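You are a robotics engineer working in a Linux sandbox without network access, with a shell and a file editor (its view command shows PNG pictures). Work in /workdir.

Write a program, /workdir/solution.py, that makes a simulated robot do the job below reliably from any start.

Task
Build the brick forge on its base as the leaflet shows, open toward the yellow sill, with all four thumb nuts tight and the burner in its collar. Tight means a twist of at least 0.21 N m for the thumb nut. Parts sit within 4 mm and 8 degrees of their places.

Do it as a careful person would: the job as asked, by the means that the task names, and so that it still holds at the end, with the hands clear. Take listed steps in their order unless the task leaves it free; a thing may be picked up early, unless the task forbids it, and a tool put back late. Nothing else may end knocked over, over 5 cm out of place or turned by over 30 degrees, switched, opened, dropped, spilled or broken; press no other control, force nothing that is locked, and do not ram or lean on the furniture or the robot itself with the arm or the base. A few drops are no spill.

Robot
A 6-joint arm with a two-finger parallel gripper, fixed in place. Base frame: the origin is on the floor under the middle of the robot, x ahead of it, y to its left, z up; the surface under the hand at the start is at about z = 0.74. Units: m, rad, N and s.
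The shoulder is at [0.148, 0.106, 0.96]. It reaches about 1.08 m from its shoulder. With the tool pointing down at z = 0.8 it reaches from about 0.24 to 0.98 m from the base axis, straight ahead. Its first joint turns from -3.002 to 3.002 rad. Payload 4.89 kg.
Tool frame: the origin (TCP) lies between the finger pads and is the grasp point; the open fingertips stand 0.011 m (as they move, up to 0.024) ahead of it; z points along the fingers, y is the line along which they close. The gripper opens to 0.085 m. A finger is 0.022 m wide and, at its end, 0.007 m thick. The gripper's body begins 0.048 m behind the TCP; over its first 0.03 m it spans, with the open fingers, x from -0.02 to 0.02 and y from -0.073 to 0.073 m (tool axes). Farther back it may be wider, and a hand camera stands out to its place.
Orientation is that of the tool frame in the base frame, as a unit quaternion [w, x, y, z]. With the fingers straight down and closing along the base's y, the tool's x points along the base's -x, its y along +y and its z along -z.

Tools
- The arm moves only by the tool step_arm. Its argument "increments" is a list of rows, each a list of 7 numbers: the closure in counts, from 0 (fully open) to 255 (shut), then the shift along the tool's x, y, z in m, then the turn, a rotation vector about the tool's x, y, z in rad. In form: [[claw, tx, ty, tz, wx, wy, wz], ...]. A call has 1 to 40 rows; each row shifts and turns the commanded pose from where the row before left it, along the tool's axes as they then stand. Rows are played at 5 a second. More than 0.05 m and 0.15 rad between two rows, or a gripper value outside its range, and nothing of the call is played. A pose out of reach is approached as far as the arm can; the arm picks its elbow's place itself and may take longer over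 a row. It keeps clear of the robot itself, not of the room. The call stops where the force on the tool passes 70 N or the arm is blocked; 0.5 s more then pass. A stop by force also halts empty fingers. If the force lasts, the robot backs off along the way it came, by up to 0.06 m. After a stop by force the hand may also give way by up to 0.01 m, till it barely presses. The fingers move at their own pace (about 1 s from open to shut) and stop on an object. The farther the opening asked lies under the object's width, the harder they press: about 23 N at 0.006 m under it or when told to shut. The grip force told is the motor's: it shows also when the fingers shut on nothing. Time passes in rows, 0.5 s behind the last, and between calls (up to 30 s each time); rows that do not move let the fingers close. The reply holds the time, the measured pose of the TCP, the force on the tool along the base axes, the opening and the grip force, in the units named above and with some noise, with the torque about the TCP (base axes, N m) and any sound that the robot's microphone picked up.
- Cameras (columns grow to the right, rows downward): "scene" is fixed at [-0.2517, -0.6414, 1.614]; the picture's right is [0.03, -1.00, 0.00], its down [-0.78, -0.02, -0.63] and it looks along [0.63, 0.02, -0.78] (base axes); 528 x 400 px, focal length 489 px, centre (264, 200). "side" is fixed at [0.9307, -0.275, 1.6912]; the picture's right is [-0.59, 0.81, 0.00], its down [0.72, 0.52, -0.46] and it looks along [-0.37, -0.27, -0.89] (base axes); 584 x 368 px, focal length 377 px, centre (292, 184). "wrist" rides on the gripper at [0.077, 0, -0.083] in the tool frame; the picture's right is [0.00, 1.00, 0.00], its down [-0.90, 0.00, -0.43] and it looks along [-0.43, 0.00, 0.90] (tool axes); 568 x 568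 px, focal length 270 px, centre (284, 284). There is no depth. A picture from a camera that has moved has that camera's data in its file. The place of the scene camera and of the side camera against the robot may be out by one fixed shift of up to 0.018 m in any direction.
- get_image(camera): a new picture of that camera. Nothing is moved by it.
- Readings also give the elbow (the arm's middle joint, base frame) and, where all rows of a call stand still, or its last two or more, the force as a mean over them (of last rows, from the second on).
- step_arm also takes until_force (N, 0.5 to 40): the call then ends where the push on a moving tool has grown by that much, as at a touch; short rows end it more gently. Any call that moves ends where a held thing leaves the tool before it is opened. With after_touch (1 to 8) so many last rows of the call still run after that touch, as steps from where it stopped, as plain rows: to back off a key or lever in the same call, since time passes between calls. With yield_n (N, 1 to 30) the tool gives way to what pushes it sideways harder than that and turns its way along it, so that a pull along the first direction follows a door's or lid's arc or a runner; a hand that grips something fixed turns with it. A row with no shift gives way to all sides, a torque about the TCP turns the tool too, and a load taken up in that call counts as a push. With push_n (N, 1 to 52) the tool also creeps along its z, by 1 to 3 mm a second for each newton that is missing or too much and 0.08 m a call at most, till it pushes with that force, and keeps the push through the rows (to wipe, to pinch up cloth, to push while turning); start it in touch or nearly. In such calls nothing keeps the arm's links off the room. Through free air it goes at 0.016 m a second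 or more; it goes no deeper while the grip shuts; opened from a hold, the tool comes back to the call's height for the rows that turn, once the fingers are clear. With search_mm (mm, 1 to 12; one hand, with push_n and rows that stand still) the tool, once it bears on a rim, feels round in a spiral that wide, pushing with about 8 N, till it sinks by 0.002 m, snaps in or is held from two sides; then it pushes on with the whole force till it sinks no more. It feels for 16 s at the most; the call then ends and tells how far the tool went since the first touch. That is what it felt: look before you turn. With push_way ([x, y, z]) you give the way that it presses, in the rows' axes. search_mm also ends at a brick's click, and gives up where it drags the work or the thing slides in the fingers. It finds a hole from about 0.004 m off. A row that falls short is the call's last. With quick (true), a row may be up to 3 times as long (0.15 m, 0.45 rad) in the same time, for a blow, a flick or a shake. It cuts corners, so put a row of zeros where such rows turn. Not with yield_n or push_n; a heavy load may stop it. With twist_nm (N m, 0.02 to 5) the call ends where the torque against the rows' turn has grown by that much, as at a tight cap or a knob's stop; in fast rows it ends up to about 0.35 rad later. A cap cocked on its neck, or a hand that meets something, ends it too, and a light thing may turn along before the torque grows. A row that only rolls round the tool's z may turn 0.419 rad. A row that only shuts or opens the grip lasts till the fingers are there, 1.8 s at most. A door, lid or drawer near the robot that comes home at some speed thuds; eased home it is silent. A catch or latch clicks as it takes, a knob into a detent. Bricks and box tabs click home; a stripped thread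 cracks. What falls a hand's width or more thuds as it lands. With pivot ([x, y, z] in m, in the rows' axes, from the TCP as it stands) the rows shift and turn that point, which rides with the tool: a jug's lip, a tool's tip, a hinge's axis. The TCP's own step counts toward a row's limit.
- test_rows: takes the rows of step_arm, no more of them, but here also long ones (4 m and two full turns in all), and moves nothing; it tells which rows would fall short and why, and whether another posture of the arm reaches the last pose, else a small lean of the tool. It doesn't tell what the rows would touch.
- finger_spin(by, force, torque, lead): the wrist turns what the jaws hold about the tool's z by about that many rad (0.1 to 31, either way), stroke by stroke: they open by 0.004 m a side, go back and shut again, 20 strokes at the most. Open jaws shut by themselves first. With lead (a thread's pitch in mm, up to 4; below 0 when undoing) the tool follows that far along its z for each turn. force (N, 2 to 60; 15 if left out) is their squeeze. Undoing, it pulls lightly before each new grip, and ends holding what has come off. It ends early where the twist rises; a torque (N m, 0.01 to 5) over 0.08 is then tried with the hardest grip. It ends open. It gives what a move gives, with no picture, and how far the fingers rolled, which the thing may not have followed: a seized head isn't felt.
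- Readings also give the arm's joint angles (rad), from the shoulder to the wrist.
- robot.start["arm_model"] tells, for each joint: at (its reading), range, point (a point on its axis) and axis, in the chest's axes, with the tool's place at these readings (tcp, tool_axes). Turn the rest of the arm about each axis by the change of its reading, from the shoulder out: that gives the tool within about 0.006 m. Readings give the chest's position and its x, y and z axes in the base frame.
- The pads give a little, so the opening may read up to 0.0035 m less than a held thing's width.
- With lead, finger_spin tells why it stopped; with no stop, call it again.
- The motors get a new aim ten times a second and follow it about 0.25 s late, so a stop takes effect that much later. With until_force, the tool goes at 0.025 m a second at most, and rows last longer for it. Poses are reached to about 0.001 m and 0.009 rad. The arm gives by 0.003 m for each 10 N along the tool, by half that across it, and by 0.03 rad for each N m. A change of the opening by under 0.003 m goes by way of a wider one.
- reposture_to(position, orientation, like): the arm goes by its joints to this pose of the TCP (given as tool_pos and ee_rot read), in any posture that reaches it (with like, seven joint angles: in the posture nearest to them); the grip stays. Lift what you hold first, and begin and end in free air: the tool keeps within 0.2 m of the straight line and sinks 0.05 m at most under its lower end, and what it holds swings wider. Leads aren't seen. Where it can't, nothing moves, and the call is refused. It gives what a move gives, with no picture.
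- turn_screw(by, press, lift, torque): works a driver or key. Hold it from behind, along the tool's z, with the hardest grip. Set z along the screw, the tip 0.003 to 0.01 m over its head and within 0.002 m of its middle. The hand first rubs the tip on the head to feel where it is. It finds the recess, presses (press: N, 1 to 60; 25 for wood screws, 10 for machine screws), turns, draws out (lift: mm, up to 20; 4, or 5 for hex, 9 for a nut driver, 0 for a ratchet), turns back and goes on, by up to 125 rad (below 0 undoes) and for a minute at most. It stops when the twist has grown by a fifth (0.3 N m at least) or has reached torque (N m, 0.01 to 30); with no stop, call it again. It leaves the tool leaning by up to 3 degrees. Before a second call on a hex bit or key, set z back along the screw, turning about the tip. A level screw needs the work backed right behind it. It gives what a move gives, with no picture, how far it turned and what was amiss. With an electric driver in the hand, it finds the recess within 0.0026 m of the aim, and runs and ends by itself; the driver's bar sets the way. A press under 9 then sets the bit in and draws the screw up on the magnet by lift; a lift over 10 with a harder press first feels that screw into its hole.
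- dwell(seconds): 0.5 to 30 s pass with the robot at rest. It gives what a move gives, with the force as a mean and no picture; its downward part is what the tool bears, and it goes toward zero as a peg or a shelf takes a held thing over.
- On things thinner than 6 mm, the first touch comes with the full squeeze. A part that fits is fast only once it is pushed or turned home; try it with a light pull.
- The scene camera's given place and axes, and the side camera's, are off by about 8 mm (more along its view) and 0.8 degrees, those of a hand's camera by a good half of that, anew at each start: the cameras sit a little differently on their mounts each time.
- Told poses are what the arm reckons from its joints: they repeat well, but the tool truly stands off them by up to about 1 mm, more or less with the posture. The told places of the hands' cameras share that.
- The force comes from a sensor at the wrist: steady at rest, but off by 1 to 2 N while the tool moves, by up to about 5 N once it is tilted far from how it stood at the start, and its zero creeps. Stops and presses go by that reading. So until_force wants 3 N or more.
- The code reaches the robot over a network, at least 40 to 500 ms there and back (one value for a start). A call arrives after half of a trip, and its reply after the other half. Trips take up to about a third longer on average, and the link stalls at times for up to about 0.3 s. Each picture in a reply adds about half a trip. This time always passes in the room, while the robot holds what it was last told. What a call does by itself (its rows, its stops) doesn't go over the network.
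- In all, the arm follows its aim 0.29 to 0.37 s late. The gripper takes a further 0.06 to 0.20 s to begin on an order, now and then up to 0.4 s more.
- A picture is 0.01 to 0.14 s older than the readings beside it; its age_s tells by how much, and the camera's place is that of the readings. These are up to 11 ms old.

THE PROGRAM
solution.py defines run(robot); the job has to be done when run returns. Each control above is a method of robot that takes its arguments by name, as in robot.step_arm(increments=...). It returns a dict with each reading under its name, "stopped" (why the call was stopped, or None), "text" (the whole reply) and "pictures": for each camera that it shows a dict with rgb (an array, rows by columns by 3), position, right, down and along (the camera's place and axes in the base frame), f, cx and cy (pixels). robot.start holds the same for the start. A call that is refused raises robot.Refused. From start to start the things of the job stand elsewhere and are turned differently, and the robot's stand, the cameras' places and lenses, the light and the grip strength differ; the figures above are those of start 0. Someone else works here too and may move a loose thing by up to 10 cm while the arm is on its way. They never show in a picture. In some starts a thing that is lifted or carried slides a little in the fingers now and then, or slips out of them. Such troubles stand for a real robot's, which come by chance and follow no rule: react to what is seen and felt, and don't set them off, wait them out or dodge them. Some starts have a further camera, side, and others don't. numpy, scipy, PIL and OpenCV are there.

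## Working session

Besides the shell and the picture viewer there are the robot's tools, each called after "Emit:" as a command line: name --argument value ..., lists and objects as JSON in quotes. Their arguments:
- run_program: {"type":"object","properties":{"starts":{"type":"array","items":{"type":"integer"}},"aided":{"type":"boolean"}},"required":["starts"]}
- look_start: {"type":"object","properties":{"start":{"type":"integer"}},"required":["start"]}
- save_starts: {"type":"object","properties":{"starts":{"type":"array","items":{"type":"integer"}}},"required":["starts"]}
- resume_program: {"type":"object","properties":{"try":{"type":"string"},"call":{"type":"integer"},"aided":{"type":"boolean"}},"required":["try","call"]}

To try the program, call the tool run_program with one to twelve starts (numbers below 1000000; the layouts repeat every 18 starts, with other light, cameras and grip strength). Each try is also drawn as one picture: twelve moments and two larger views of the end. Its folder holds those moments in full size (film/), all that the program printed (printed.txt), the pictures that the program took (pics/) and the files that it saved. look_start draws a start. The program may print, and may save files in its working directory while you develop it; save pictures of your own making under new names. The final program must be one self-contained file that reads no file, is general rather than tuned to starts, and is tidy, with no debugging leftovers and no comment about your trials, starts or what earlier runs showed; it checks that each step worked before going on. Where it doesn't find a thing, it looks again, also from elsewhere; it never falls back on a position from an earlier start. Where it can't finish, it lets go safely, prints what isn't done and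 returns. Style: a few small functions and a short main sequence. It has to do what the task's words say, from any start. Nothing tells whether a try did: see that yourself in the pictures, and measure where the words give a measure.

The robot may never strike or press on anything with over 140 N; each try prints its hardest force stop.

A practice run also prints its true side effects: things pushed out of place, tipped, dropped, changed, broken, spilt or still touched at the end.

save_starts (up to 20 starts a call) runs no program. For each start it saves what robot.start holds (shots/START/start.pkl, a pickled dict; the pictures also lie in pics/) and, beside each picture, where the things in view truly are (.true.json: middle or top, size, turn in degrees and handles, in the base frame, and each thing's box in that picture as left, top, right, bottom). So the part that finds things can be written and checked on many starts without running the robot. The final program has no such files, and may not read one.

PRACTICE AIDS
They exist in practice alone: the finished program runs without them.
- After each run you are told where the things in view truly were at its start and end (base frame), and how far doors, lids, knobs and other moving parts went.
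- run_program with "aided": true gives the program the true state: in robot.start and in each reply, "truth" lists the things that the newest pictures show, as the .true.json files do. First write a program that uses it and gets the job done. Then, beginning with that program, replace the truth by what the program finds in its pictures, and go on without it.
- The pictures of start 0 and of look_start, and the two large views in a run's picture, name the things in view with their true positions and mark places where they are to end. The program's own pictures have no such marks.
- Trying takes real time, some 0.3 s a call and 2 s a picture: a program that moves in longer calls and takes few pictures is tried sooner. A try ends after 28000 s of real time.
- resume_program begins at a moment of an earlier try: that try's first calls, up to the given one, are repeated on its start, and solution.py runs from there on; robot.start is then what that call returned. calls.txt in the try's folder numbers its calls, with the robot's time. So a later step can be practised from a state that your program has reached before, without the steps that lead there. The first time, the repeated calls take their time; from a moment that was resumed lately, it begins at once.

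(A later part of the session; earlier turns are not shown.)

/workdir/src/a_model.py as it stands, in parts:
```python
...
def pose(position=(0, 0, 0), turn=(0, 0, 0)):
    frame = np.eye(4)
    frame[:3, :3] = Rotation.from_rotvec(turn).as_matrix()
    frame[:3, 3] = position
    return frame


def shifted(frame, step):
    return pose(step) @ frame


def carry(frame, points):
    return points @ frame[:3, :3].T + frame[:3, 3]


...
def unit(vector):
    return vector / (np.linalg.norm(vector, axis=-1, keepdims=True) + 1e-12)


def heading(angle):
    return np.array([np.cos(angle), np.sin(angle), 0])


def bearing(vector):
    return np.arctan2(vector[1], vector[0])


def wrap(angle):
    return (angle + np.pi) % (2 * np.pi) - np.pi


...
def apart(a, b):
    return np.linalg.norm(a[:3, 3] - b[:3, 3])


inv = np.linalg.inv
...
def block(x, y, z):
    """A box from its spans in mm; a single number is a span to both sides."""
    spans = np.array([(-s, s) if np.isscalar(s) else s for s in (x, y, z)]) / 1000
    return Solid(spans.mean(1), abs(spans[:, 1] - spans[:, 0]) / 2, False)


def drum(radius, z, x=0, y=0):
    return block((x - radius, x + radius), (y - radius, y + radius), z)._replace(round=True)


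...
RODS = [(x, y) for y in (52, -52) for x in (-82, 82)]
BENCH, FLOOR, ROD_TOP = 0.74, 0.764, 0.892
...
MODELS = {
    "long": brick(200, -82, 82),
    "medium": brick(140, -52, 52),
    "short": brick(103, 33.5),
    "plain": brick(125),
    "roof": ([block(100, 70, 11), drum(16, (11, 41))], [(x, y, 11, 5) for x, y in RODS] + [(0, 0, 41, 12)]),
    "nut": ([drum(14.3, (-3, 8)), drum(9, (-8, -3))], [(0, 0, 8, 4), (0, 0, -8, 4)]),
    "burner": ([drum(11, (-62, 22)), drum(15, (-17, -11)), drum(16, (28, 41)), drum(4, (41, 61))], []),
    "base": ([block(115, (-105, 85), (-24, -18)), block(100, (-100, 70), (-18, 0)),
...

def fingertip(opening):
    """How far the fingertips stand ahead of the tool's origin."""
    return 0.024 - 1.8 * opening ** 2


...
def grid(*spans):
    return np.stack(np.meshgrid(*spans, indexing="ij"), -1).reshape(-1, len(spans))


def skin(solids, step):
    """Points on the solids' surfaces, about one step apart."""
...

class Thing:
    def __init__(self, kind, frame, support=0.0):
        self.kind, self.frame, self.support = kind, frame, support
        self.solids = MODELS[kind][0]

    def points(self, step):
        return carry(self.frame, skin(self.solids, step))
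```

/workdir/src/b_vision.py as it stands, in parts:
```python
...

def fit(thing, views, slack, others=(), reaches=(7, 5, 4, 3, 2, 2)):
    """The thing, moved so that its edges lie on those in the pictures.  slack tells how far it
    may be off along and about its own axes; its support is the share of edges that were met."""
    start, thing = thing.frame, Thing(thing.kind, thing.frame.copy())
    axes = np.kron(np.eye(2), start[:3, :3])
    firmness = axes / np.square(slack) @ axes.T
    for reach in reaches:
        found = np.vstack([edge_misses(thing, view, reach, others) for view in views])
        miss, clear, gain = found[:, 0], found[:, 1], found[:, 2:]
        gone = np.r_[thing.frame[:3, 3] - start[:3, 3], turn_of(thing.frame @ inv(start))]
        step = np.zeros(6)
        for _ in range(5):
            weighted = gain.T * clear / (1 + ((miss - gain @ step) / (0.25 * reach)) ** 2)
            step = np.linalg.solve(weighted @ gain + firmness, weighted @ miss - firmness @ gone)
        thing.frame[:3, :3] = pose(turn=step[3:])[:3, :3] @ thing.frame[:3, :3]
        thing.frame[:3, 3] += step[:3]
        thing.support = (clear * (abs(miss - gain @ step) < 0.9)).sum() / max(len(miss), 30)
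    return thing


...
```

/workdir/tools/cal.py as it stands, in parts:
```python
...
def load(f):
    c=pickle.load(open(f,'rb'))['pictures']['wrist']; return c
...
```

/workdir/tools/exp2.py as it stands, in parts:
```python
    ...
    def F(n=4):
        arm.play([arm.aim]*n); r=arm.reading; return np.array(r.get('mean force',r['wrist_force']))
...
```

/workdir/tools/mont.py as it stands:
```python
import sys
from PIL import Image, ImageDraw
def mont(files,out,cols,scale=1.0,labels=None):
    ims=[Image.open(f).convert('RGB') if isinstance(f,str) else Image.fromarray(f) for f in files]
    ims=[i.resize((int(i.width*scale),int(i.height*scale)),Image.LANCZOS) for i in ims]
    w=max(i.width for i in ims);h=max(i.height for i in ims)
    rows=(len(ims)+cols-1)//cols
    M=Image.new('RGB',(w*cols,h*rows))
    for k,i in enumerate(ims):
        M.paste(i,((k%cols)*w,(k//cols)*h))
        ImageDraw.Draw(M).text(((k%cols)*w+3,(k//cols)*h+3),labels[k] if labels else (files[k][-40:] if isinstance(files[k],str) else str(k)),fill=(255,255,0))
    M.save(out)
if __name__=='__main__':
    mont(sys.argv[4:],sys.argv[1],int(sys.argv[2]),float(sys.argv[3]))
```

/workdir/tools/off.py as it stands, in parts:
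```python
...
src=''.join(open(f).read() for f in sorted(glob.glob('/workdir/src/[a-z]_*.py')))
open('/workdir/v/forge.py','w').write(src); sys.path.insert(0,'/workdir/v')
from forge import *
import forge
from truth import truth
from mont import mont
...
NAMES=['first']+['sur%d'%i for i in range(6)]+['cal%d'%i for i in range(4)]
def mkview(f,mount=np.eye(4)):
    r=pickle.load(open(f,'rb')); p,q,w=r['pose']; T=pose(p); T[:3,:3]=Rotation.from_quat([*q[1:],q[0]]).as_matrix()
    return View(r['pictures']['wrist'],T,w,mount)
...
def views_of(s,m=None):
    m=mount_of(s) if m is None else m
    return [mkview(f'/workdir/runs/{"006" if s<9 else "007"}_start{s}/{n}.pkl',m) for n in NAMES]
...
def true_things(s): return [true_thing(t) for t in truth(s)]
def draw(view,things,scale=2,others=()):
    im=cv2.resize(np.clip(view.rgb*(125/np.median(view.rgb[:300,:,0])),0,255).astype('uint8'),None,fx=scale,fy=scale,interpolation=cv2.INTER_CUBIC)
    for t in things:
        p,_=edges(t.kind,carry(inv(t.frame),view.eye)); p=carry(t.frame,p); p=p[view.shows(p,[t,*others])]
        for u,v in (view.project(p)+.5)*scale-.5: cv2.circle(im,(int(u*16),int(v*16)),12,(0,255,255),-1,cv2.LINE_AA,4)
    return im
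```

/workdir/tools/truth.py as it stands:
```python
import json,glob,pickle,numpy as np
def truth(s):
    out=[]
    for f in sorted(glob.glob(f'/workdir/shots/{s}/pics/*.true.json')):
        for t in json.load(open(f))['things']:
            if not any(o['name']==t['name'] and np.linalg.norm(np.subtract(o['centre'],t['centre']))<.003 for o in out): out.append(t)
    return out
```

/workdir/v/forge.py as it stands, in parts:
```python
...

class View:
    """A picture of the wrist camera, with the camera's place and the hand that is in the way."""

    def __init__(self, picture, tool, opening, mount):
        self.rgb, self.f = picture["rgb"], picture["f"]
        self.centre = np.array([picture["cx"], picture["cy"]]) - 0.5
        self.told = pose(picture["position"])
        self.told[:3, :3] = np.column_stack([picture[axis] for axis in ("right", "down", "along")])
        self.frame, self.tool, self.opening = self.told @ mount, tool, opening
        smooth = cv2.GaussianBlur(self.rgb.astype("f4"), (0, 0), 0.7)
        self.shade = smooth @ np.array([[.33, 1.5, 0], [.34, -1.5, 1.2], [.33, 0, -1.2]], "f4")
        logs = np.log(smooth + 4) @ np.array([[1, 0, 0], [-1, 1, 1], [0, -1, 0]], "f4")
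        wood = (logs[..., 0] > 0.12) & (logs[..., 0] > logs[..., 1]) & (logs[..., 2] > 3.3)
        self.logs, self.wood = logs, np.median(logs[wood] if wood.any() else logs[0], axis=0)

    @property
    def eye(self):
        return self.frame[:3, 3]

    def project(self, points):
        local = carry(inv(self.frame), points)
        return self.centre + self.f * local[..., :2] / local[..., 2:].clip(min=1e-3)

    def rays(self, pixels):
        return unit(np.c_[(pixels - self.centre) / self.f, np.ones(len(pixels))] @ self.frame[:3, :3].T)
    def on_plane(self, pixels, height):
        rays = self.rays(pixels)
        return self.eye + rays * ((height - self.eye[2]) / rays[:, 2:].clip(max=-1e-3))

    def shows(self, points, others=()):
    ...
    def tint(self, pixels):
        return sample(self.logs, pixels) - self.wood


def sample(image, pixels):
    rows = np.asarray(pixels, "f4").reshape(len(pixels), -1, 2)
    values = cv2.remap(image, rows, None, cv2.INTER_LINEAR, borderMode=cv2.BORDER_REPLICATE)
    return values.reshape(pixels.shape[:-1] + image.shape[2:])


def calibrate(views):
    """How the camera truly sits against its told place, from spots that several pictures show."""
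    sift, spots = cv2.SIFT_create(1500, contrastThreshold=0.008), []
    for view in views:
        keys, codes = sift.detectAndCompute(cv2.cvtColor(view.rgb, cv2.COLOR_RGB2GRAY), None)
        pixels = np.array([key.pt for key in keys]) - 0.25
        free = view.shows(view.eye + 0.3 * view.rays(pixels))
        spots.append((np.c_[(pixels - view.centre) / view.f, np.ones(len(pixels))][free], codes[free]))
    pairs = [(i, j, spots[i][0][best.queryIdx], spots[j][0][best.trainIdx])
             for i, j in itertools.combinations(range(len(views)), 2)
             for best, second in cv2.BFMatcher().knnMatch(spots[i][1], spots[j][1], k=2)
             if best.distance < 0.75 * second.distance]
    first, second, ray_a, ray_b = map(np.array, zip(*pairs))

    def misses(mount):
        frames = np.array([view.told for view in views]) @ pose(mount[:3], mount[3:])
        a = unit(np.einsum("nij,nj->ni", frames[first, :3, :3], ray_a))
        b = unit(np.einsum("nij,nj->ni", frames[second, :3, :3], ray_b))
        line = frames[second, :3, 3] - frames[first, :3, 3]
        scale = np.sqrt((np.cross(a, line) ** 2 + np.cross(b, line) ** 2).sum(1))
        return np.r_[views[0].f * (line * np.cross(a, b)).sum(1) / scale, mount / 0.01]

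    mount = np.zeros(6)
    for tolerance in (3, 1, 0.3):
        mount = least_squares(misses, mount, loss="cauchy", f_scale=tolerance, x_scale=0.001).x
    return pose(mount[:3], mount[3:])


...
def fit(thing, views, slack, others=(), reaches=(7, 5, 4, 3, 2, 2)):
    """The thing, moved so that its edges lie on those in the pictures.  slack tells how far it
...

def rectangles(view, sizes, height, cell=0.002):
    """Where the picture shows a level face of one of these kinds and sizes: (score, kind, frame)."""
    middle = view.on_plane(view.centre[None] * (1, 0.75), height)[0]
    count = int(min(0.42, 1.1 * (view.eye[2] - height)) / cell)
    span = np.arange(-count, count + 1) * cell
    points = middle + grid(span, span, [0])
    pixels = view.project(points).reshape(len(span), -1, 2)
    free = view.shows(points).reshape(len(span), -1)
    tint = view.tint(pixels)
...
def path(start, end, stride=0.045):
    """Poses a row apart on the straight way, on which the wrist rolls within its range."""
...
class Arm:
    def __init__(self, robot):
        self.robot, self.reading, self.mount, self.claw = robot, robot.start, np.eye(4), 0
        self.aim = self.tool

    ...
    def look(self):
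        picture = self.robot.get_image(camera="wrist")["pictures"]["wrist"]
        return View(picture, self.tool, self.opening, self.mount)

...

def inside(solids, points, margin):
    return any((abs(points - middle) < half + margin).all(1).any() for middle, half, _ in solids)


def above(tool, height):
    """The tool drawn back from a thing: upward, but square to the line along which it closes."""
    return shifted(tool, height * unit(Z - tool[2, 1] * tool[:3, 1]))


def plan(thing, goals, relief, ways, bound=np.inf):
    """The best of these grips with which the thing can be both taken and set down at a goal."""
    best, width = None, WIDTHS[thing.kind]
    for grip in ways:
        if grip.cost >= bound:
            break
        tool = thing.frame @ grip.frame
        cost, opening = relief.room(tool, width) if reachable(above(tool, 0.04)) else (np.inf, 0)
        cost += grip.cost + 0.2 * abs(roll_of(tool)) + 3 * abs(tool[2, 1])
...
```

```bash
cd /workdir/tools && cat > t7.py <<'EOF'
from off import *
for s in (0,3,7,12): print(s,np.round([v.wood for v in views_of(s)],2).T)
from collections import defaultdict
D=defaultdict(list)
for s in range(18):
    V=views_of(s); T=[fit(t,V[1:],[.01]*3+[.2]*3) for t in true_things(s) if t.tilt<30]; w=np.median([v.wood for v in V],0)
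    for t in T:
        sol={'base':t.solids[1:2],'burner':[drum(11,(-5,20))]}.get(t.kind,t.solids[:1])
        P=skin(sol,.006); m,h,_=sol[0]; P=P[((abs(P-m)>h-.002).sum(1)<2)]; top=P[:,2]>m[2]+h[2]-1e-4; P=carry(t.frame,P)
        for v in V:
            ok=v.shows(P,T)
            for nm,sel in (('top',top),('side',~top)):
                if (ok&sel).sum()>4: D[t.kind,nm].append(np.median(sample(v.logs,v.project(P[ok&sel])),0)-w)
for k in sorted(D): print(k,len(D[k]),*[np.round(np.percentile(np.array(D[k])[:,i],[2,20,50,80,98]),2) for i in range(3)])
EOF
python3 t7.py
```

```text
0 [[0.2  0.2  0.2  0.19 0.19 0.22 0.22 0.2  0.21 0.2  0.21]
 [0.13 0.14 0.14 0.14 0.13 0.13 0.14 0.14 0.15 0.14 0.15]
 [4.72 4.73 4.74 4.93 4.93 4.49 4.42 4.82 4.73 4.78 4.71]]
3 [[0.29 0.29 0.27 0.27 0.28 0.31 0.32 0.29 0.29 0.28 0.28]
 [0.17 0.17 0.17 0.17 0.17 0.16 0.17 0.17 0.18 0.17 0.17]
 [4.58 4.62 4.65 4.74 4.61 4.41 4.44 4.67 4.67 4.62 4.56]]
7 [[0.27 0.27 0.27 0.26 0.26 0.3  0.32 0.26 0.26 0.26 0.27]
 [0.21 0.22 0.2  0.2  0.21 0.22 0.22 0.2  0.22 0.23 0.22]
 [4.9  4.77 4.89 5.04 4.98 4.73 4.62 4.87 4.92 4.87 4.76]]
12 [[0.3  0.31 0.29 0.27 0.29 0.33 0.33 0.29 0.3  0.3  0.3 ]
 [0.23 0.25 0.23 0.23 0.24 0.24 0.25 0.23 0.25 0.25 0.25]
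 [4.6  4.55 4.69 4.8  4.66 4.38 4.22 4.61 4.57 4.47 4.65]]
('base', 'side') 158 [-0.09 -0.07 -0.04 -0.02  0.02] [0.13 0.18 0.24 0.33 0.52] [-1.11 -0.54 -0.31 -0.03  0.41]
('base', 'top') 198 [-0.11 -0.08 -0.07 -0.06 -0.04] [0.17 0.22 0.23 0.24 0.28] [0.3  0.37 0.43 0.49 0.61]
('burner', 'side') 74 [-0.57 -0.4  -0.31 -0.26 -0.21] [-0.57 -0.49 -0.43 -0.35 -0.29] [-0.96 -0.8  -0.63 -0.48 -0.31]
('burner', 'top') 14 [-0.6  -0.53 -0.45 -0.37 -0.36] [-0.57 -0.54 -0.53 -0.49 -0.45] [-1.06 -1.02 -0.95 -0.91 -0.79]
('long', 'side') 272 [-0.15 -0.11 -0.09 -0.07 -0.04] [0.11 0.14 0.17 0.2  0.25] [-0.62 -0.36 -0.16  0.08  0.43]
('long', 'top') 256 [-0.14 -0.11 -0.1  -0.09 -0.07] [0.1  0.13 0.14 0.15 0.18] [0.35 0.45 0.5  0.57 0.71]
('medium', 'side') 338 [-0.03  0.01  0.03  0.06  0.09] [0.13 0.16 0.19 0.24 0.28] [-0.77 -0.53 -0.36 -0.19  0.35]
('medium', 'top') 307 [-0.07 -0.01  0.    0.01  0.03] [0.1  0.14 0.16 0.18 0.21] [0.27 0.36 0.42 0.48 0.61]
('nut', 'side') 444 [-0.27 -0.1   0.05  0.09  0.14] [0.18 0.27 0.35 0.4  0.49] [-0.51 -0.38 -0.27 -0.05  0.26]
('nut', 'top') 434 [-0.22 -0.09 -0.03  0.01  0.07] [0.12 0.37 0.46 0.55 0.62] [-0.1   0.12  0.32  0.47  0.67]
('plain', 'side') 106 [0.   0.07 0.11 0.14 0.18] [0.01 0.03 0.06 0.09 0.12] [-0.86 -0.72 -0.53 -0.33  0.12]
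('plain', 'top') 91 [0.05 0.06 0.07 0.09 0.13] [0.01 0.02 0.03 0.04 0.06] [-0.24 -0.08  0.13  0.26  0.44]
('roof', 'side') 165 [-0.21 -0.13 -0.1  -0.06 -0.03] [-0.03  0.12  0.16  0.2   0.25] [-0.69 -0.51 -0.26 -0.13  0.01]
('roof', 'top') 154 [-0.25 -0.22 -0.2  -0.19 -0.16] [-0.16 -0.14 -0.13 -0.12 -0.09] [0.03 0.12 0.24 0.38 0.56]
('short', 'side') 527 [-0.2  -0.16 -0.12 -0.08 -0.03] [-0.03  0.01  0.04  0.08  0.12] [-0.69 -0.32 -0.17  0.03  0.5 ]
('short', 'top') 482 [-0.19 -0.17 -0.16 -0.14 -0.12] [-0.02 -0.01  0.    0.02  0.05] [0.09 0.39 0.49 0.58 0.79]
```

```bash
cd /workdir && python3 - <<'EOF'
s=open('src/a_model.py').read()
a=s.index('    "burner": ([drum'); b=s.index('def fingertip')
s=s[:a]+'''    "burner": ([drum(11, (-11, 22)), drum(11, (-62, -17)), drum(15, (-17, -11)), drum(16, (28, 41)),
                drum(4, (41, 61))], []),
    "base": ([block(100, (-100, 70), (-18, 0)), block(115, (-105, 85), (-24, -18)),
              block(60, (-105, -100), (-18, 0))] + [drum(4, (0, 128), x, y) for x, y in RODS], []),
}
BRICKS = ("long", "medium", "short", "plain")

# The first solid's log colour ratios (red / green, green / blue) less the bench's, and their spread.
TINTS = {"long": (-.10, .14, .1), "medium": (0, .16, .1), "short": (-.16, 0, .1), "plain": (.07, .03, .1),
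         "roof": (-.20, -.13, .12), "base": (-.07, .23, .12), "nut": (-.02, .46, .35), "burner": (-.35, -.45, .4)}


'''+s[b:]
a=s.index('class Thing:')
s=s[:a]+'''def inside(solids, points, margin):
    return any((abs(points - middle) < half + margin).all(1).any() for middle, half, _ in solids)


class Thing:
    def __init__(self, kind, frame, support=0.0):
        self.kind, self.frame, self.support = kind, frame, support
        self.solids, self.holes = MODELS[kind]

    def points(self, step):
        return carry(self.frame, skin(self.solids, step))

    def clashes(self, other):
        gap = apart(self.frame, other.frame)
        return gap < 0.015 or gap < 0.3 and any(inside(a.solids, carry(inv(a.frame), b.points(0.008)), -0.004)
                                                for a, b in ((self, other), (other, self)))
'''
open('src/a_model.py','w').write(s)
s=open('src/e_plan.py').read()
a=s.index('def inside('); b=s.index('def above(')
open('src/e_plan.py','w').write(s[:a]+s[b:])
s=open('src/b_vision.py').read()
s=s.replace('''class View:
    """A picture of the wrist camera, with the camera's place and the hand that is in the way."""

    def __init__(self, picture, tool, opening, mount):
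''','''class Camera:
    """How the wrist camera truly sits against its told place, and how it shows the bench's wood."""
    mount, wood = np.eye(4), np.zeros(3, "f4")


class View:
    """A picture of the wrist camera, with the camera's place and the hand that is in the way."""

    def __init__(self, picture, tool, opening, camera):
''')
s=s.replace("self.frame, self.tool, self.opening = self.told @ mount, tool, opening","self.tool, self.opening, self.camera = tool, opening, camera")
a=s.index('        logs = np.log(smooth'); b=s.index('    @property\n    def eye')
s=s[:a]+'''        self.logs = np.log(smooth + 4) @ np.array([[1, 0, 0], [-1, 1, 1], [0, -1, 0]], "f4")

    @property
    def frame(self):
        return self.told @ self.camera.mount

'''+s[b:]
s=s.replace("sample(self.logs, pixels) - self.wood","sample(self.logs, pixels) - self.camera.wood")
s=s.replace('''def calibrate(views):
    """How the camera truly sits against its told place, from spots that several pictures show."""
''','''def calibrate(camera, views):
    """Finds the wood's colour, and the camera's place from spots that several pictures show."""
    logs = np.vstack([view.logs[::4, ::4].reshape(-1, 3) for view in views])
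    camera.wood = np.median(logs[(logs[:, 0] > 0.12) & (logs[:, 0] > logs[:, 1]) & (logs[:, 2] > 3.3)], axis=0)
''')
s=s.replace("    return pose(mount[:3], mount[3:])\n","    camera.mount = pose(mount[:3], mount[3:])\n")
s=s[:s.index('def rectangles')]+'''def likeness(thing, views, others):
    """How well the pictures bear out a thing's colour and the dark of its holes (0 to 1)."""
    face = carry(thing.frame, skin(thing.solids[:1], 0.006))
    tints = np.vstack([view.tint(view.project(face))[view.shows(face, [thing, *others])] for view in views])
    if len(tints) < 10:
        return 0.0
    *colour, spread = TINTS[thing.kind]
    dark = []
    for view, (x, y, z, radius) in itertools.product(views, thing.holes):
        spots = carry(thing.frame, ((x, y, z) + radius * grid((0, -1.7, 1.7), (0, -1.7, 1.7), [0])) / 1000)
        facing = np.sign(z) * thing.frame[:3, 2] @ unit(view.eye - spots[0])
        if facing > 0.6 and view.shows(spots, [thing, *others]).all():
            light = view.tint(view.project(spots))[:, 2]
            dark.append(light[0] < np.median(light) - 0.25)
    alike = np.exp(-((np.median(tints[:, :2], axis=0) - colour) ** 2).sum() / spread ** 2)
    return alike * (0.6 + 0.4 * np.mean(dark) if dark else 0.9)
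'''
open('src/b_vision.py','w').write(s)
s=open('src/c_arm.py').read()
s=s.replace("self.robot, self.reading, self.mount, self.claw = robot, robot.start, np.eye(4), 0","self.robot, self.reading, self.camera, self.claw = robot, robot.start, Camera(), 0").replace("self.opening, self.mount)","self.opening, self.camera)")
open('src/c_arm.py','w').write(s)
s=open('tools/off.py').read()
a=s.index('def mkview'); b=s.index('KIND=')
s=s[:a]+'''def mkview(f,cam):
    r=pickle.load(open(f,'rb')); p,q,w=r['pose']; T=pose(p); T[:3,:3]=Rotation.from_quat([*q[1:],q[0]]).as_matrix()
    return View(r['pictures']['wrist'],T,w,cam)
def views_of(s):
    cam=Camera(); V=[mkview(f'/workdir/runs/{"006" if s<9 else "007"}_start{s}/{n}.pkl',cam) for n in NAMES]
    f=f'/workdir/v/cam{s}.pkl'
    if not os.path.exists(f): calibrate(cam,V); pickle.dump((cam.mount,cam.wood),open(f,'wb'))
    cam.mount,cam.wood=pickle.load(open(f,'rb')); return V
'''+s[b:]
s=s.replace("open('/workdir/v/forge.py','w').write(src); sys.path.insert(0,'/workdir/v')\nfrom forge import *\nimport forge\n","exec(compile(src,'/workdir/v/forge.py','exec')); open('/workdir/v/forge.py','w').write(src)\n")
open('tools/off.py','w').write(s)
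EOF
cat > src/d_find.py <<'EOF'


# ---------------------------------------------------------------- finding

LOOSE = [0.01] * 3 + [0.25] * 3
FLAT = [0.01, 0.01, 0.002, 0.001, 0.001, 0.1]
CONVINCING = 0.4


def rectangles(view, kinds, height, cell=0.003):
    """Where the picture shows the level top face of one of these kinds: (score, kind, frame)."""
    middle = view.on_plane(view.centre[None] * (1, 0.75), height)[0]
    count = int(min(0.42, 1.1 * (view.eye[2] - height)) / cell)
    span = np.arange(-count, count + 1) * cell
    points = middle + grid(span, span, [0])
    free = view.shows(points).reshape(len(span), -1)
    tint = view.tint(view.project(points).reshape(len(span), -1, 2))
    alike = {kind: (np.exp(-((tint[..., :2] - TINTS[kind][:2]) ** 2).sum(2) / 0.012) * free).astype("f4") for kind in kinds}
    for degrees in range(0, 180, 5):
        spin = cv2.getRotationMatrix2D((count, count), -degrees, 1)
        turned = cv2.warpAffine(tint * np.array([2, 2, 1], "f4"), spin, free.shape, borderMode=cv2.BORDER_REPLICATE)
        slopes = np.gradient(turned, axis=(0, 1))
        for kind in kinds:
            rows, columns = np.rint(MODELS[kind][0][0].half[:2] / cell).astype(int).tolist()
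            ends = np.linalg.norm(cv2.blur(slopes[0], (2 * columns - 3, 1)), axis=2)
            sides = np.linalg.norm(cv2.blur(slopes[1], (1, rows)), axis=2)
            ends, sides = cv2.dilate(ends, np.ones((3, 1))), cv2.dilate(sides, np.ones((1, 3)))
            rim = [np.roll(ends, s * rows, 0) for s in (-1, 1)]
            rim += [np.roll(sides, (s * rows // 2, t * columns), (0, 1)) for s in (-1, 1) for t in (-1, 1)]
            score = 6 / sum(0.16 / edge.clip(1e-4, 0.16) for edge in rim)
            score *= cv2.blur(cv2.warpAffine(alike[kind], spin, free.shape), (2 * columns - 3, 2 * rows - 3))
            for i, j in np.argwhere((score > 0.35) & (score == cv2.dilate(score, np.ones((11, 11))))):
                yield score[i, j], kind, pose(middle, np.radians(degrees) * Z) @ pose((span[i], span[j], 0))


def patches(view, kind, height):
    """Where the picture shows a patch of a nut's or the burner's colour: (score, kind, frame)."""
    tint = view.logs - view.camera.wood
    mask = tint[..., 1] > 0.36 if kind == "nut" else (tint[..., 1] < -0.33) & (tint[..., 0] < -0.2)
    labels, _ = ndimage.label(ndimage.binary_fill_holes(ndimage.binary_opening(mask, iterations=2)))
    for index in ndimage.value_indices(labels, ignore_value=0).values():
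        points = view.on_plane(np.column_stack(index[::-1]), height)
        middle = points.mean(0)
        spreads, axes = np.linalg.eigh(np.cov(points.T))
        score = 1 - abs(np.sqrt(spreads[2]) / (0.008 if kind == "nut" else 0.018) - 1)
        if score > 0.3 and view.shows(middle[None])[0]:
            yield score, kind, pose(middle, bearing(axes[:, 2]) * Z)


def guesses(view, kinds, level):
    """Hints of things that rest at about this level, each with the ways in which it may lie there."""
    for group, height in ((BRICKS, 0.036), (["roof"], 0.038), (["base"], 0.024)):
        for score, kind, frame in rectangles(view, group, level + height) if set(group) & set(kinds) else ():
            middle, half, _ = MODELS[kind][0][0]
            turns = [0 * Z] + [np.pi * Z] * (kind in ("short", "base")) + [np.pi / 2 * X] * (kind in BRICKS)
            yield score, kind, [frame @ pose(-half[2] * Z, turn) @ pose(-middle) for turn in turns]
    for score, kind, frame in patches(view, "nut", level + 0.017) if "nut" in kinds else ():
        yield score, kind, nut_poses(frame[:3, 3] - 0.005 * Z)
    for score, kind, frame in patches(view, "burner", level + 0.085) if "burner" in kinds else ():
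        yield score, kind, [shifted(frame, -0.02 * Z)]
    for score, kind, frame in patches(view, "burner", level + 0.02) if "burner" in kinds else ():
        yield score, kind, [frame @ pose(turn=side * np.pi / 2 * Y) @ pose(-0.016 * Z) for side in (-1, 1)]


def nut_poses(middle):
    leans = [0 * X, np.pi * X] + [lean * heading(turn) for lean in (0.8, np.pi / 2) for turn in np.arange(6) * np.pi / 3]
    return [pose(middle, lean) for lean in leans]


def recognise(kind, frames, views, others, slack=LOOSE):
    """The best fit from these starting poses; its support also tells of its colour and holes."""
    things = [fit(Thing(kind, frame), views, FLAT if kind == "base" else slack, others) for frame in frames]
    for thing in things:
        thing.support *= likeness(thing, views, others)
    return max(things, key=lambda thing: thing.support)


def discover(missing, views, known, level=BENCH):
    """Those of the missing things (a list of kinds) that the pictures show beside the known ones."""
    missing, found, tried, doubtful = list(missing), [], [], []

    def wanted(thing):
        return thing.kind in missing and not any(thing.clashes(other) for other in known + found)

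    def accept(thing):
        if thing.support > CONVINCING and wanted(thing):
            found.append(thing)
            missing.remove(thing.kind)

    hints = [hint for view in views for hint in guesses(view, missing, level)]
    for _, kind, frames in sorted(hints, key=lambda hint: -hint[0]):
        guess = Thing(kind, shifted(frames[0], 0.006 * Z))
        if not any(kind == old.kind and apart(guess.frame, old.frame) < 0.012 for old in tried) and wanted(guess):
            tried.append(guess)
            near = [other for other in known + found if apart(other.frame, guess.frame) < 0.25]
            thing = recognise(kind, frames, [view for view in views if view.shows(guess.points(0.02)).any()], near)
            accept(thing) if thing.support > 0.65 else doubtful.append(thing)
    for thing in sorted(doubtful, key=lambda thing: -thing.support):
        accept(thing)
    return found
EOF
cd tools && cat > t6.py <<'EOF'
from off import *
ALL=['base','roof','burner','plain']+['long','medium']*2+['short','nut']*4
for s in map(int,sys.argv[1:]):
    V=views_of(s)[:7]; T=true_things(s); t0=time.time(); F=discover(ALL,V,[]); out=[]; lo={}
    for t in T:
        m=[f for f in F if f.kind==t.kind and apart(f.frame,t.frame)<.008]
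        if not m: out.append(f'MISS {t.kind} {t.frame[:3,3]} {t.tilt}'); continue
        f=m[0]; F.remove(f); tilt=np.degrees(np.arccos(f.frame[2,2].clip(-1,1))); dy=np.degrees(wrap(bearing(f.frame[:3,0])-bearing(t.frame[:3,0])))
        if t.kind not in('short','base'): dy=(dy+90)%180-90
        if t.kind in('nut','burner'): dy=0
        lo[t.kind]=min(lo.get(t.kind,1),f.support)
        if abs(tilt-t.tilt)>12 or abs(dy)>4 or apart(f.frame,t.frame)>.004: out.append(f'{t.kind} tilt {tilt:.0f}/{t.tilt} dy {dy:.0f} d{apart(f.frame,t.frame)*1000:.0f}')
    print(s,round(time.time()-t0),' '.join(f'{k[:3]}{v:.2f}' for k,v in lo.items()),out,[(f.kind,f.frame[:3,3],round(f.support,2)) for f in F],flush=True)
EOF
export OMP_NUM_THREADS=1 OPENBLAS_NUM_THREADS=1; python3 t6.py 0 1 2 3 4 5 6 7 8 > ../v/o1 2>&1 & python3 t6.py 9 10 11 12 13 14 15 16 17 > ../v/o2 2>&1; wait; cat ../v/o1 ../v/o2
```

```text
0 20 bas0.78 lon0.93 sho0.70 med0.96 pla0.82 roo0.93 bur0.60 nut0.58 ['nut tilt 13/0 dy 0 d2'] []
1 21 bas0.72 lon0.95 sho0.53 med0.90 pla0.77 roo0.89 bur0.66 nut0.62 [] []
2 32 bas0.75 lon0.95 sho0.57 med0.84 pla0.84 roo0.94 bur0.65 nut0.54 [] []
3 25 bas0.75 lon0.91 sho0.68 med0.89 pla0.69 roo0.89 bur0.50 nut0.59 [] []
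4 17 bas0.72 lon0.83 sho0.71 med0.87 pla0.85 roo0.89 bur0.66 nut0.78 [] []
5 22 bas0.76 lon0.88 sho0.65 med0.90 pla0.67 roo0.84 bur0.66 nut0.72 [] []
6 34 bas0.75 lon0.90 sho0.61 med0.90 pla0.66 roo0.59 bur0.60 nut0.74 [] []
7 38 bas0.55 lon0.69 sho0.58 med0.54 pla0.81 roo0.92 bur0.62 nut0.57 ['MISS nut [ 0.603 -0.116  0.748] 0'] []
8 27 bas0.70 lon0.80 sho0.62 med0.83 pla0.83 roo0.89 bur0.52 nut0.70 [] []
9 22 bas0.73 lon0.93 sho0.61 med0.88 pla0.72 roo0.91 bur0.61 nut0.69 [] []
10 47 bas0.63 lon0.90 sho0.56 med0.81 pla0.83 roo0.86 bur0.66 nut0.80 ['MISS medium [ 0.694 -0.513  0.765] 0'] [('medium', array([ 0.6878, -0.5234,  0.7579]), np.float64(0.47))]
11 17 bas0.77 lon0.87 sho0.81 med0.93 pla0.78 roo0.94 bur0.68 nut0.70 [] []
12 33 bas0.77 lon0.89 sho0.50 med0.88 pla0.86 roo0.86 bur0.67 nut0.70 [] []
13 17 bas0.77 lon0.94 sho0.70 med0.93 pla0.82 roo0.94 bur0.58 nut0.69 [] []
14 27 bas0.74 lon0.88 med0.90 pla0.85 sho0.83 roo0.94 nut0.75 ['MISS short [ 0.188 -0.498  0.756] 0', 'MISS short [ 0.263 -0.395  0.756] 0', 'MISS short [ 0.385 -0.297  0.756] 0', 'MISS burner [ 0.081 -0.842  0.755] 89'] []
15 17 bas0.75 lon0.87 sho0.58 med0.88 pla0.79 roo0.91 bur0.66 nut0.75 [] []
16 17 bas0.76 lon0.83 sho0.86 med0.74 pla0.85 roo0.82 bur0.53 nut0.78 [] []
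17 48 bas0.71 lon0.84 sho0.59 med0.84 pla0.60 roo0.88 bur0.50 nut0.72 [] []
```

```bash
cd /workdir/tools && cat > t8.py <<'EOF'
from off import *
ims=[]
for s,idx in ((14,(1,4,5,6)),(7,(2,3)),(10,(1,2))):
    V=views_of(s); T=true_things(s); print(s,V[0].camera.wood,V[0].camera.mount[:3,3])
    ims+=[draw(V[i],T,1)[:480] for i in idx]
mont(ims,'/workdir/v/a.png',4,.85)
EOF
python3 t8.py
```

```text
14 [0.3449 0.2098 4.6583] [ 0.001  -0.0021 -0.0122]
7 [0.2706 0.2122 4.8322] [-0.0024  0.001   0.0002]
10 [0.2819 0.1614 4.4879] [-0.0012 -0.0021  0.0004]
```

View /workdir/v/a.png

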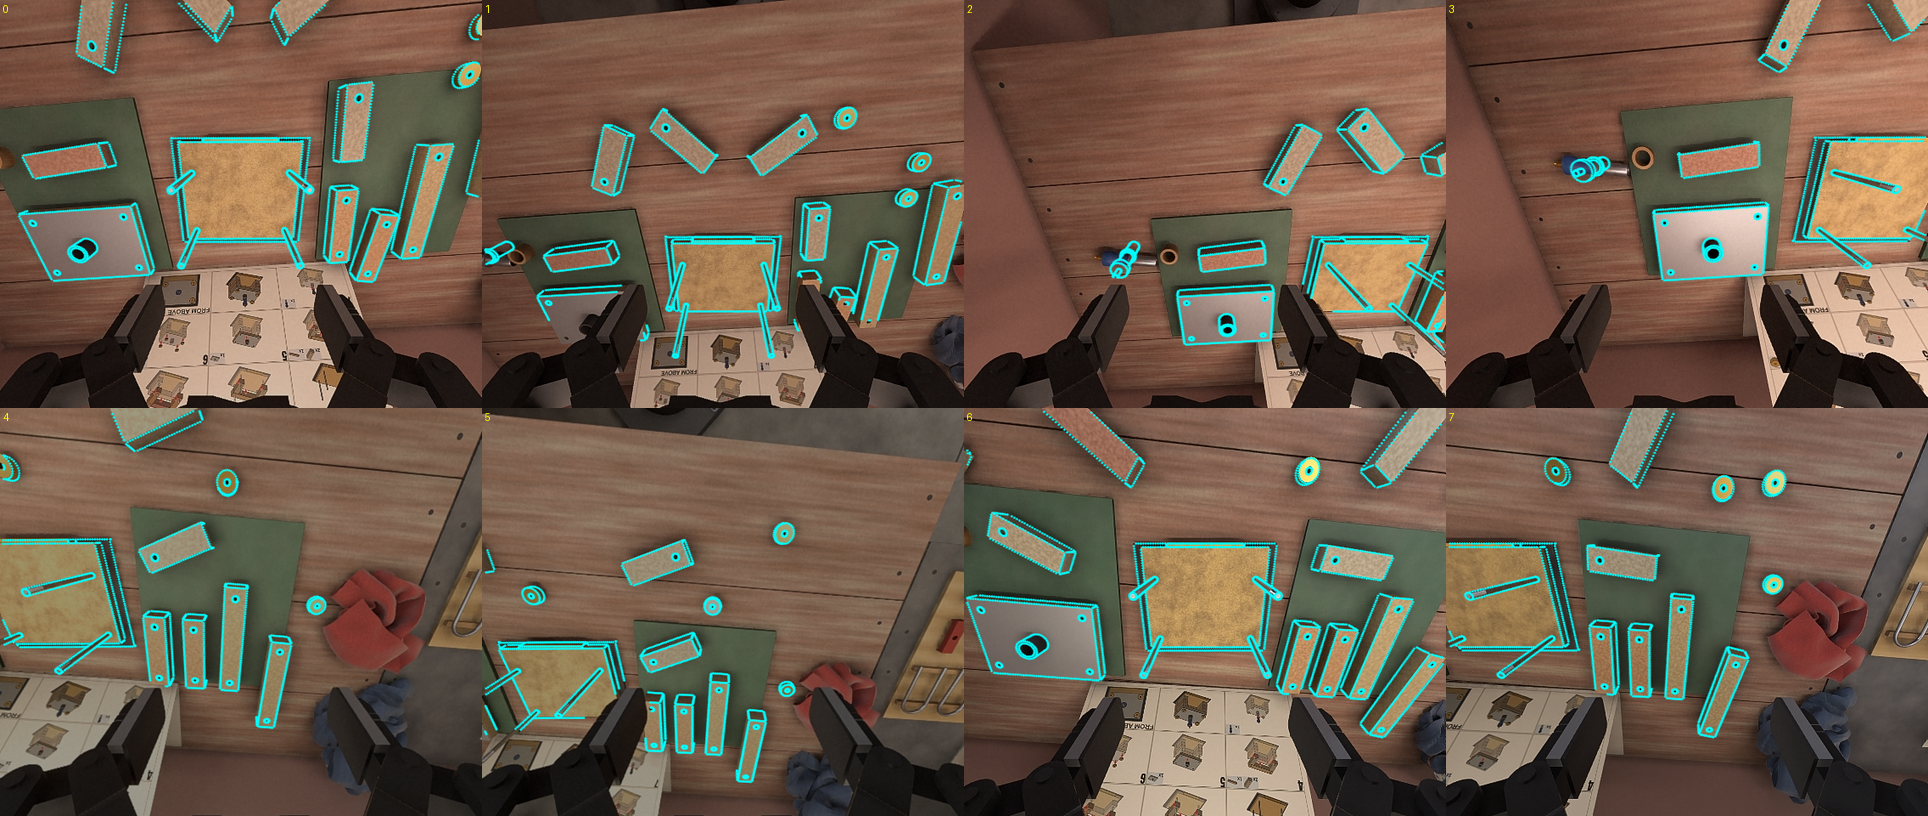

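```bash
cd /workdir/tools && cat > t9.py <<'EOF'
from off import *
for s,kind in ((14,'short'),(7,'nut'),(10,'medium'),(14,'burner')):
    V=views_of(s)[:7]; T=true_things(s); H=[h for v in V for h in guesses(v,[kind],BENCH) if h[1]==kind]
    for t in T:
        if t.kind!=kind: continue
        m=sorted([h for h in H if np.hypot(*(h[2][0]-t.frame)[:2,3])<.03],key=lambda h:-h[0])
        P=carry(t.frame,skin(t.solids[:1],.006)); tn=np.vstack([v.tint(v.project(P))[v.shows(P,T)] for v in V])
        r=recognise(kind,[t.frame],V,[]); print(s,kind,np.median(tn,0),'sup',round(r.support,2),round(fit(t,V,LOOSE).support,2),[(round(float(h[0]),2),round(apart(h[2][0],t.frame)*1000),round(float(recognise(kind,h[2],V,[]).support),2)) for h in m[:4]])
EOF
python3 t9.py
```

```text
14 short [-0.0647  0.0229  0.041 ] sup 0.35 0.92 [(0.91, 6, 0.35), (0.91, 4, 0.35), (0.91, 6, 0.35), (0.91, 4, 0.35)]
14 short [-0.0566  0.0297  0.0205] sup 0.29 0.91 [(0.93, 5, 0.34), (0.92, 4, 0.32), (0.92, 5, 0.36), (0.92, 8, 0.32)]
14 short [-0.139   0.0344  0.0306] sup 0.83 0.96 [(0.95, 5, 0.83), (0.95, 6, 0.83), (0.95, 8, 0.83), (0.94, 5, 0.83)]
14 short [-0.0576  0.0253  0.0223] sup 0.3 0.91 [(0.94, 6, 0.31), (0.94, 4, 0.32), (0.93, 5, 0.3), (0.93, 5, 0.3)]
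7 nut [-0.0388  0.2653  0.2376] sup 0.63 0.87 [(0.92, 7, 0.62), (0.92, 4, 0.66), (0.92, 7, 0.62), (0.67, 18, 0.1)]
7 nut [-0.0951  0.1994  0.2389] sup 0.5 0.94 []
7 nut [0.0087 0.3437 0.0765] sup 0.75 0.91 [(0.95, 8, 0.74), (0.89, 9, 0.73), (0.72, 11, 0.73)]
7 nut [-0.0408  0.1688  0.1853] sup 0.57 0.89 [(0.92, 4, 0.57), (0.92, 8, 0.58), (0.91, 11, 0.22), (0.9, 7, 0.59)]
10 medium [ 0.0135  0.2081 -0.3406] sup 0.73 0.95 [(0.78, 9, 0.47), (0.77, 15, 0.31), (0.77, 16, 0.33), (0.77, 21, 0.31)]
10 medium [ 0.0011  0.1911 -0.2301] sup 0.81 0.93 [(0.82, 20, 0.34), (0.82, 15, 0.81), (0.81, 20, 0.33), (0.81, 19, 0.34)]
14 burner [-0.124  -0.1545 -0.5322] sup 0.13 0.36 [(0.69, 52, 0.12)]
```

```bash
cd /workdir && python3 - <<'EOF'
s=open('src/d_find.py').read()
a=s.index('def patches'); b=s.index('def guesses')
s=s[:a]+'''def patches(view, kind, height):
    """Where the picture shows a patch of a nut's yellow or the burner's blue: (score, kind, frame)."""
    sign, size, limits = (1, 0.008, (0.14, 0.25, 0.38)) if kind == "nut" else (-1, 0.016, (0.22, 0.33))
    colour = sign * (view.logs[..., 1] - view.camera.wood[1])
    for limit in limits:
        labels, _ = ndimage.label(ndimage.binary_fill_holes(ndimage.binary_opening(colour > limit, iterations=2)))
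        for index in ndimage.value_indices(labels, ignore_value=0).values():
            points = view.on_plane(np.column_stack(index[::-1]), height)
            middle = points.mean(0)
            spreads, axes = np.linalg.eigh(np.cov(points.T))
            misfit = np.hypot(np.sqrt(spreads[2]) / size - 1, np.sqrt(abs(spreads[1])) / 0.0075 - 1)
            if misfit < 0.7 and view.shows(middle[None])[0]:
                yield (1 - misfit) * (0.7 + 0.8 * limit), kind, pose(middle, bearing(axes[:, 2]) * Z)


'''+s[b:]
s=s.replace("apart(guess.frame, old.frame) < 0.012","apart(guess.frame, old.frame) < 0.007")
s=s.replace("def recognise(kind, frames, views, others, slack=LOOSE):","def recognise(kind, frames, views, others):")
s=s.replace('''    things = [fit(Thing(kind, frame), views, FLAT if kind == "base" else slack, others) for frame in frames]''','''    things = [fit(Thing(kind, frame), views, FLAT if kind == "base" else LOOSE, others) for frame in frames]''')
open('src/d_find.py','w').write(s)
s=open('src/b_vision.py').read()
s=s.replace('''    alike = np.exp(-((np.median(tints[:, :2], axis=0) - colour) ** 2).sum() / spread ** 2)
''','''    lit = tints[tints[:, 2] >= np.percentile(tints[:, 2], 0 if thing.solids[0].round else 65), :2]
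    alike = np.exp(-((np.median(lit, axis=0) - colour) ** 2).sum() / spread ** 2)
''').replace("reaches=(7, 5, 4, 3, 2, 2)","reaches=(10, 7, 5, 3, 2, 2)")
open('src/b_vision.py','w').write(s)
s=open('src/a_model.py').read()
s=s.replace('"nut": (-.02, .46, .35), "burner": (-.35, -.45, .4)','"nut": (-.02, .4, .35), "burner": (-.3, -.42, .35)')
open('src/a_model.py','w').write(s)
EOF
cd tools; export OMP_NUM_THREADS=1 OPENBLAS_NUM_THREADS=1; python3 t6.py 0 1 2 3 4 5 6 7 8 > ../v/o1 2>&1 & python3 t6.py 9 10 11 12 13 14 15 16 17 > ../v/o2 2>&1; wait; cat ../v/o1 ../v/o2
```

```text
0 19 bas0.78 lon0.94 sho0.81 med0.96 pla0.79 roo0.92 bur0.63 nut0.68 [] []
1 18 bas0.73 lon0.94 sho0.75 med0.90 pla0.80 roo0.91 bur0.68 nut0.65 ['nut tilt 18/0 dy 0 d3'] []
2 32 bas0.75 lon0.96 sho0.88 med0.88 pla0.80 roo0.95 bur0.66 nut0.61 [] []
3 18 bas0.75 lon0.91 sho0.84 med0.88 pla0.67 roo0.92 bur0.54 nut0.67 [] []
4 15 bas0.71 lon0.85 sho0.85 med0.87 pla0.85 roo0.80 bur0.64 nut0.80 [] []
5 15 bas0.76 lon0.91 sho0.90 med0.94 pla0.74 roo0.82 bur0.62 nut0.72 [] []
6 15 bas0.75 lon0.91 sho0.92 med0.87 pla0.76 roo0.66 bur0.63 nut0.78 [] []
7 32 bas0.43 lon0.70 sho0.84 med0.41 pla0.85 roo0.93 bur0.60 nut0.65 [] []
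8 15 bas0.68 lon0.83 sho0.75 med0.83 pla0.82 roo0.86 bur0.55 nut0.73 [] []
9 17 bas0.73 lon0.92 sho0.77 med0.88 pla0.83 roo0.82 bur0.65 nut0.74 [] []
10 27 bas0.60 lon0.83 sho0.65 med0.74 pla0.84 roo0.87 bur0.68 nut0.83 [] []
11 17 bas0.77 lon0.88 sho0.89 med0.94 pla0.78 roo0.92 bur0.69 nut0.72 [] []
12 38 bas0.77 lon0.89 sho0.59 med0.85 pla0.86 roo0.87 bur0.69 nut0.73 [] []
13 16 bas0.78 lon0.94 sho0.90 med0.92 pla0.78 roo0.94 bur0.63 nut0.78 [] []
14 14 bas0.75 lon0.90 sho0.82 med0.89 pla0.88 roo0.95 nut0.80 ['MISS burner [ 0.081 -0.842  0.755] 89'] [('burner', array([ 1.1728, -0.3748,  0.7685]), np.float64(0.41))]
15 13 bas0.75 lon0.87 sho0.65 med0.90 pla0.85 roo0.92 bur0.67 nut0.76 [] []
16 16 bas0.75 lon0.82 sho0.80 med0.91 pla0.84 roo0.73 bur0.56 nut0.80 [] []
17 30 bas0.69 lon0.82 sho0.69 med0.87 pla0.62 roo0.88 bur0.43 nut0.72 [] []
```

```bash
cd /workdir/tools && cat > t5.py <<'EOF'
from off import *
cam=views_of(8)[0].camera; ims=[]
def crop(v,t,k,w=300,h=400):
    c=v.project(t.frame[None,:3,3])[0]; im=np.pad(draw(v,[t],k),((h,h),(w,w),(0,0))); x,y=(c*k).astype(int); return im[y:y+2*h,x:x+2*w]
t=Thing('burner',pose((.44,-.326,.8015)))
for n in ('bur0','bur1'): ims.append(crop(mkview(f'/workdir/runs/008_start8/{n}.pkl',cam),t,3,200))
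V=views_of(14)[:7]
for i in (5,6):
    H=[h for h in guesses(V[i],['burner'],BENCH)]; print([(round(h[0],2),h[2][0][:3,3]) for h in H])
R=[recognise('burner',[pose((.081,-.842,.755),a*Z)@pose(turn=np.pi/2*Y)],V,[]) for a in np.arange(12)*np.pi/6]; r=max(R,key=lambda r:r.support); print(r.support,r.frame[:3,3],fit(r,V,LOOSE).support)
ims.append(crop(V[6],r,5,300))
mont(ims,'/workdir/v/a.png',3)
EOF
python3 t5.py
```

```text
[(np.float64(0.71), array([ 0.0603, -0.8049,  0.805 ])), (np.float64(0.75), array([ 0.0601, -0.8049,  0.805 ])), (np.float64(0.66), array([ 0.0505, -0.8632,  0.76  ])), (np.float64(0.78), array([ 0.05 , -0.863,  0.76 ]))]
[(np.float64(0.69), array([ 0.0794, -0.8282,  0.805 ])), (np.float64(0.73), array([ 0.0792, -0.8282,  0.805 ])), (np.float64(0.78), array([ 0.0496, -0.8638,  0.76  ])), (np.float64(0.87), array([ 0.0493, -0.8638,  0.76  ]))]
0.3916822327475354 [ 0.0801 -0.8427  0.7549] 0.6962685797917909
```

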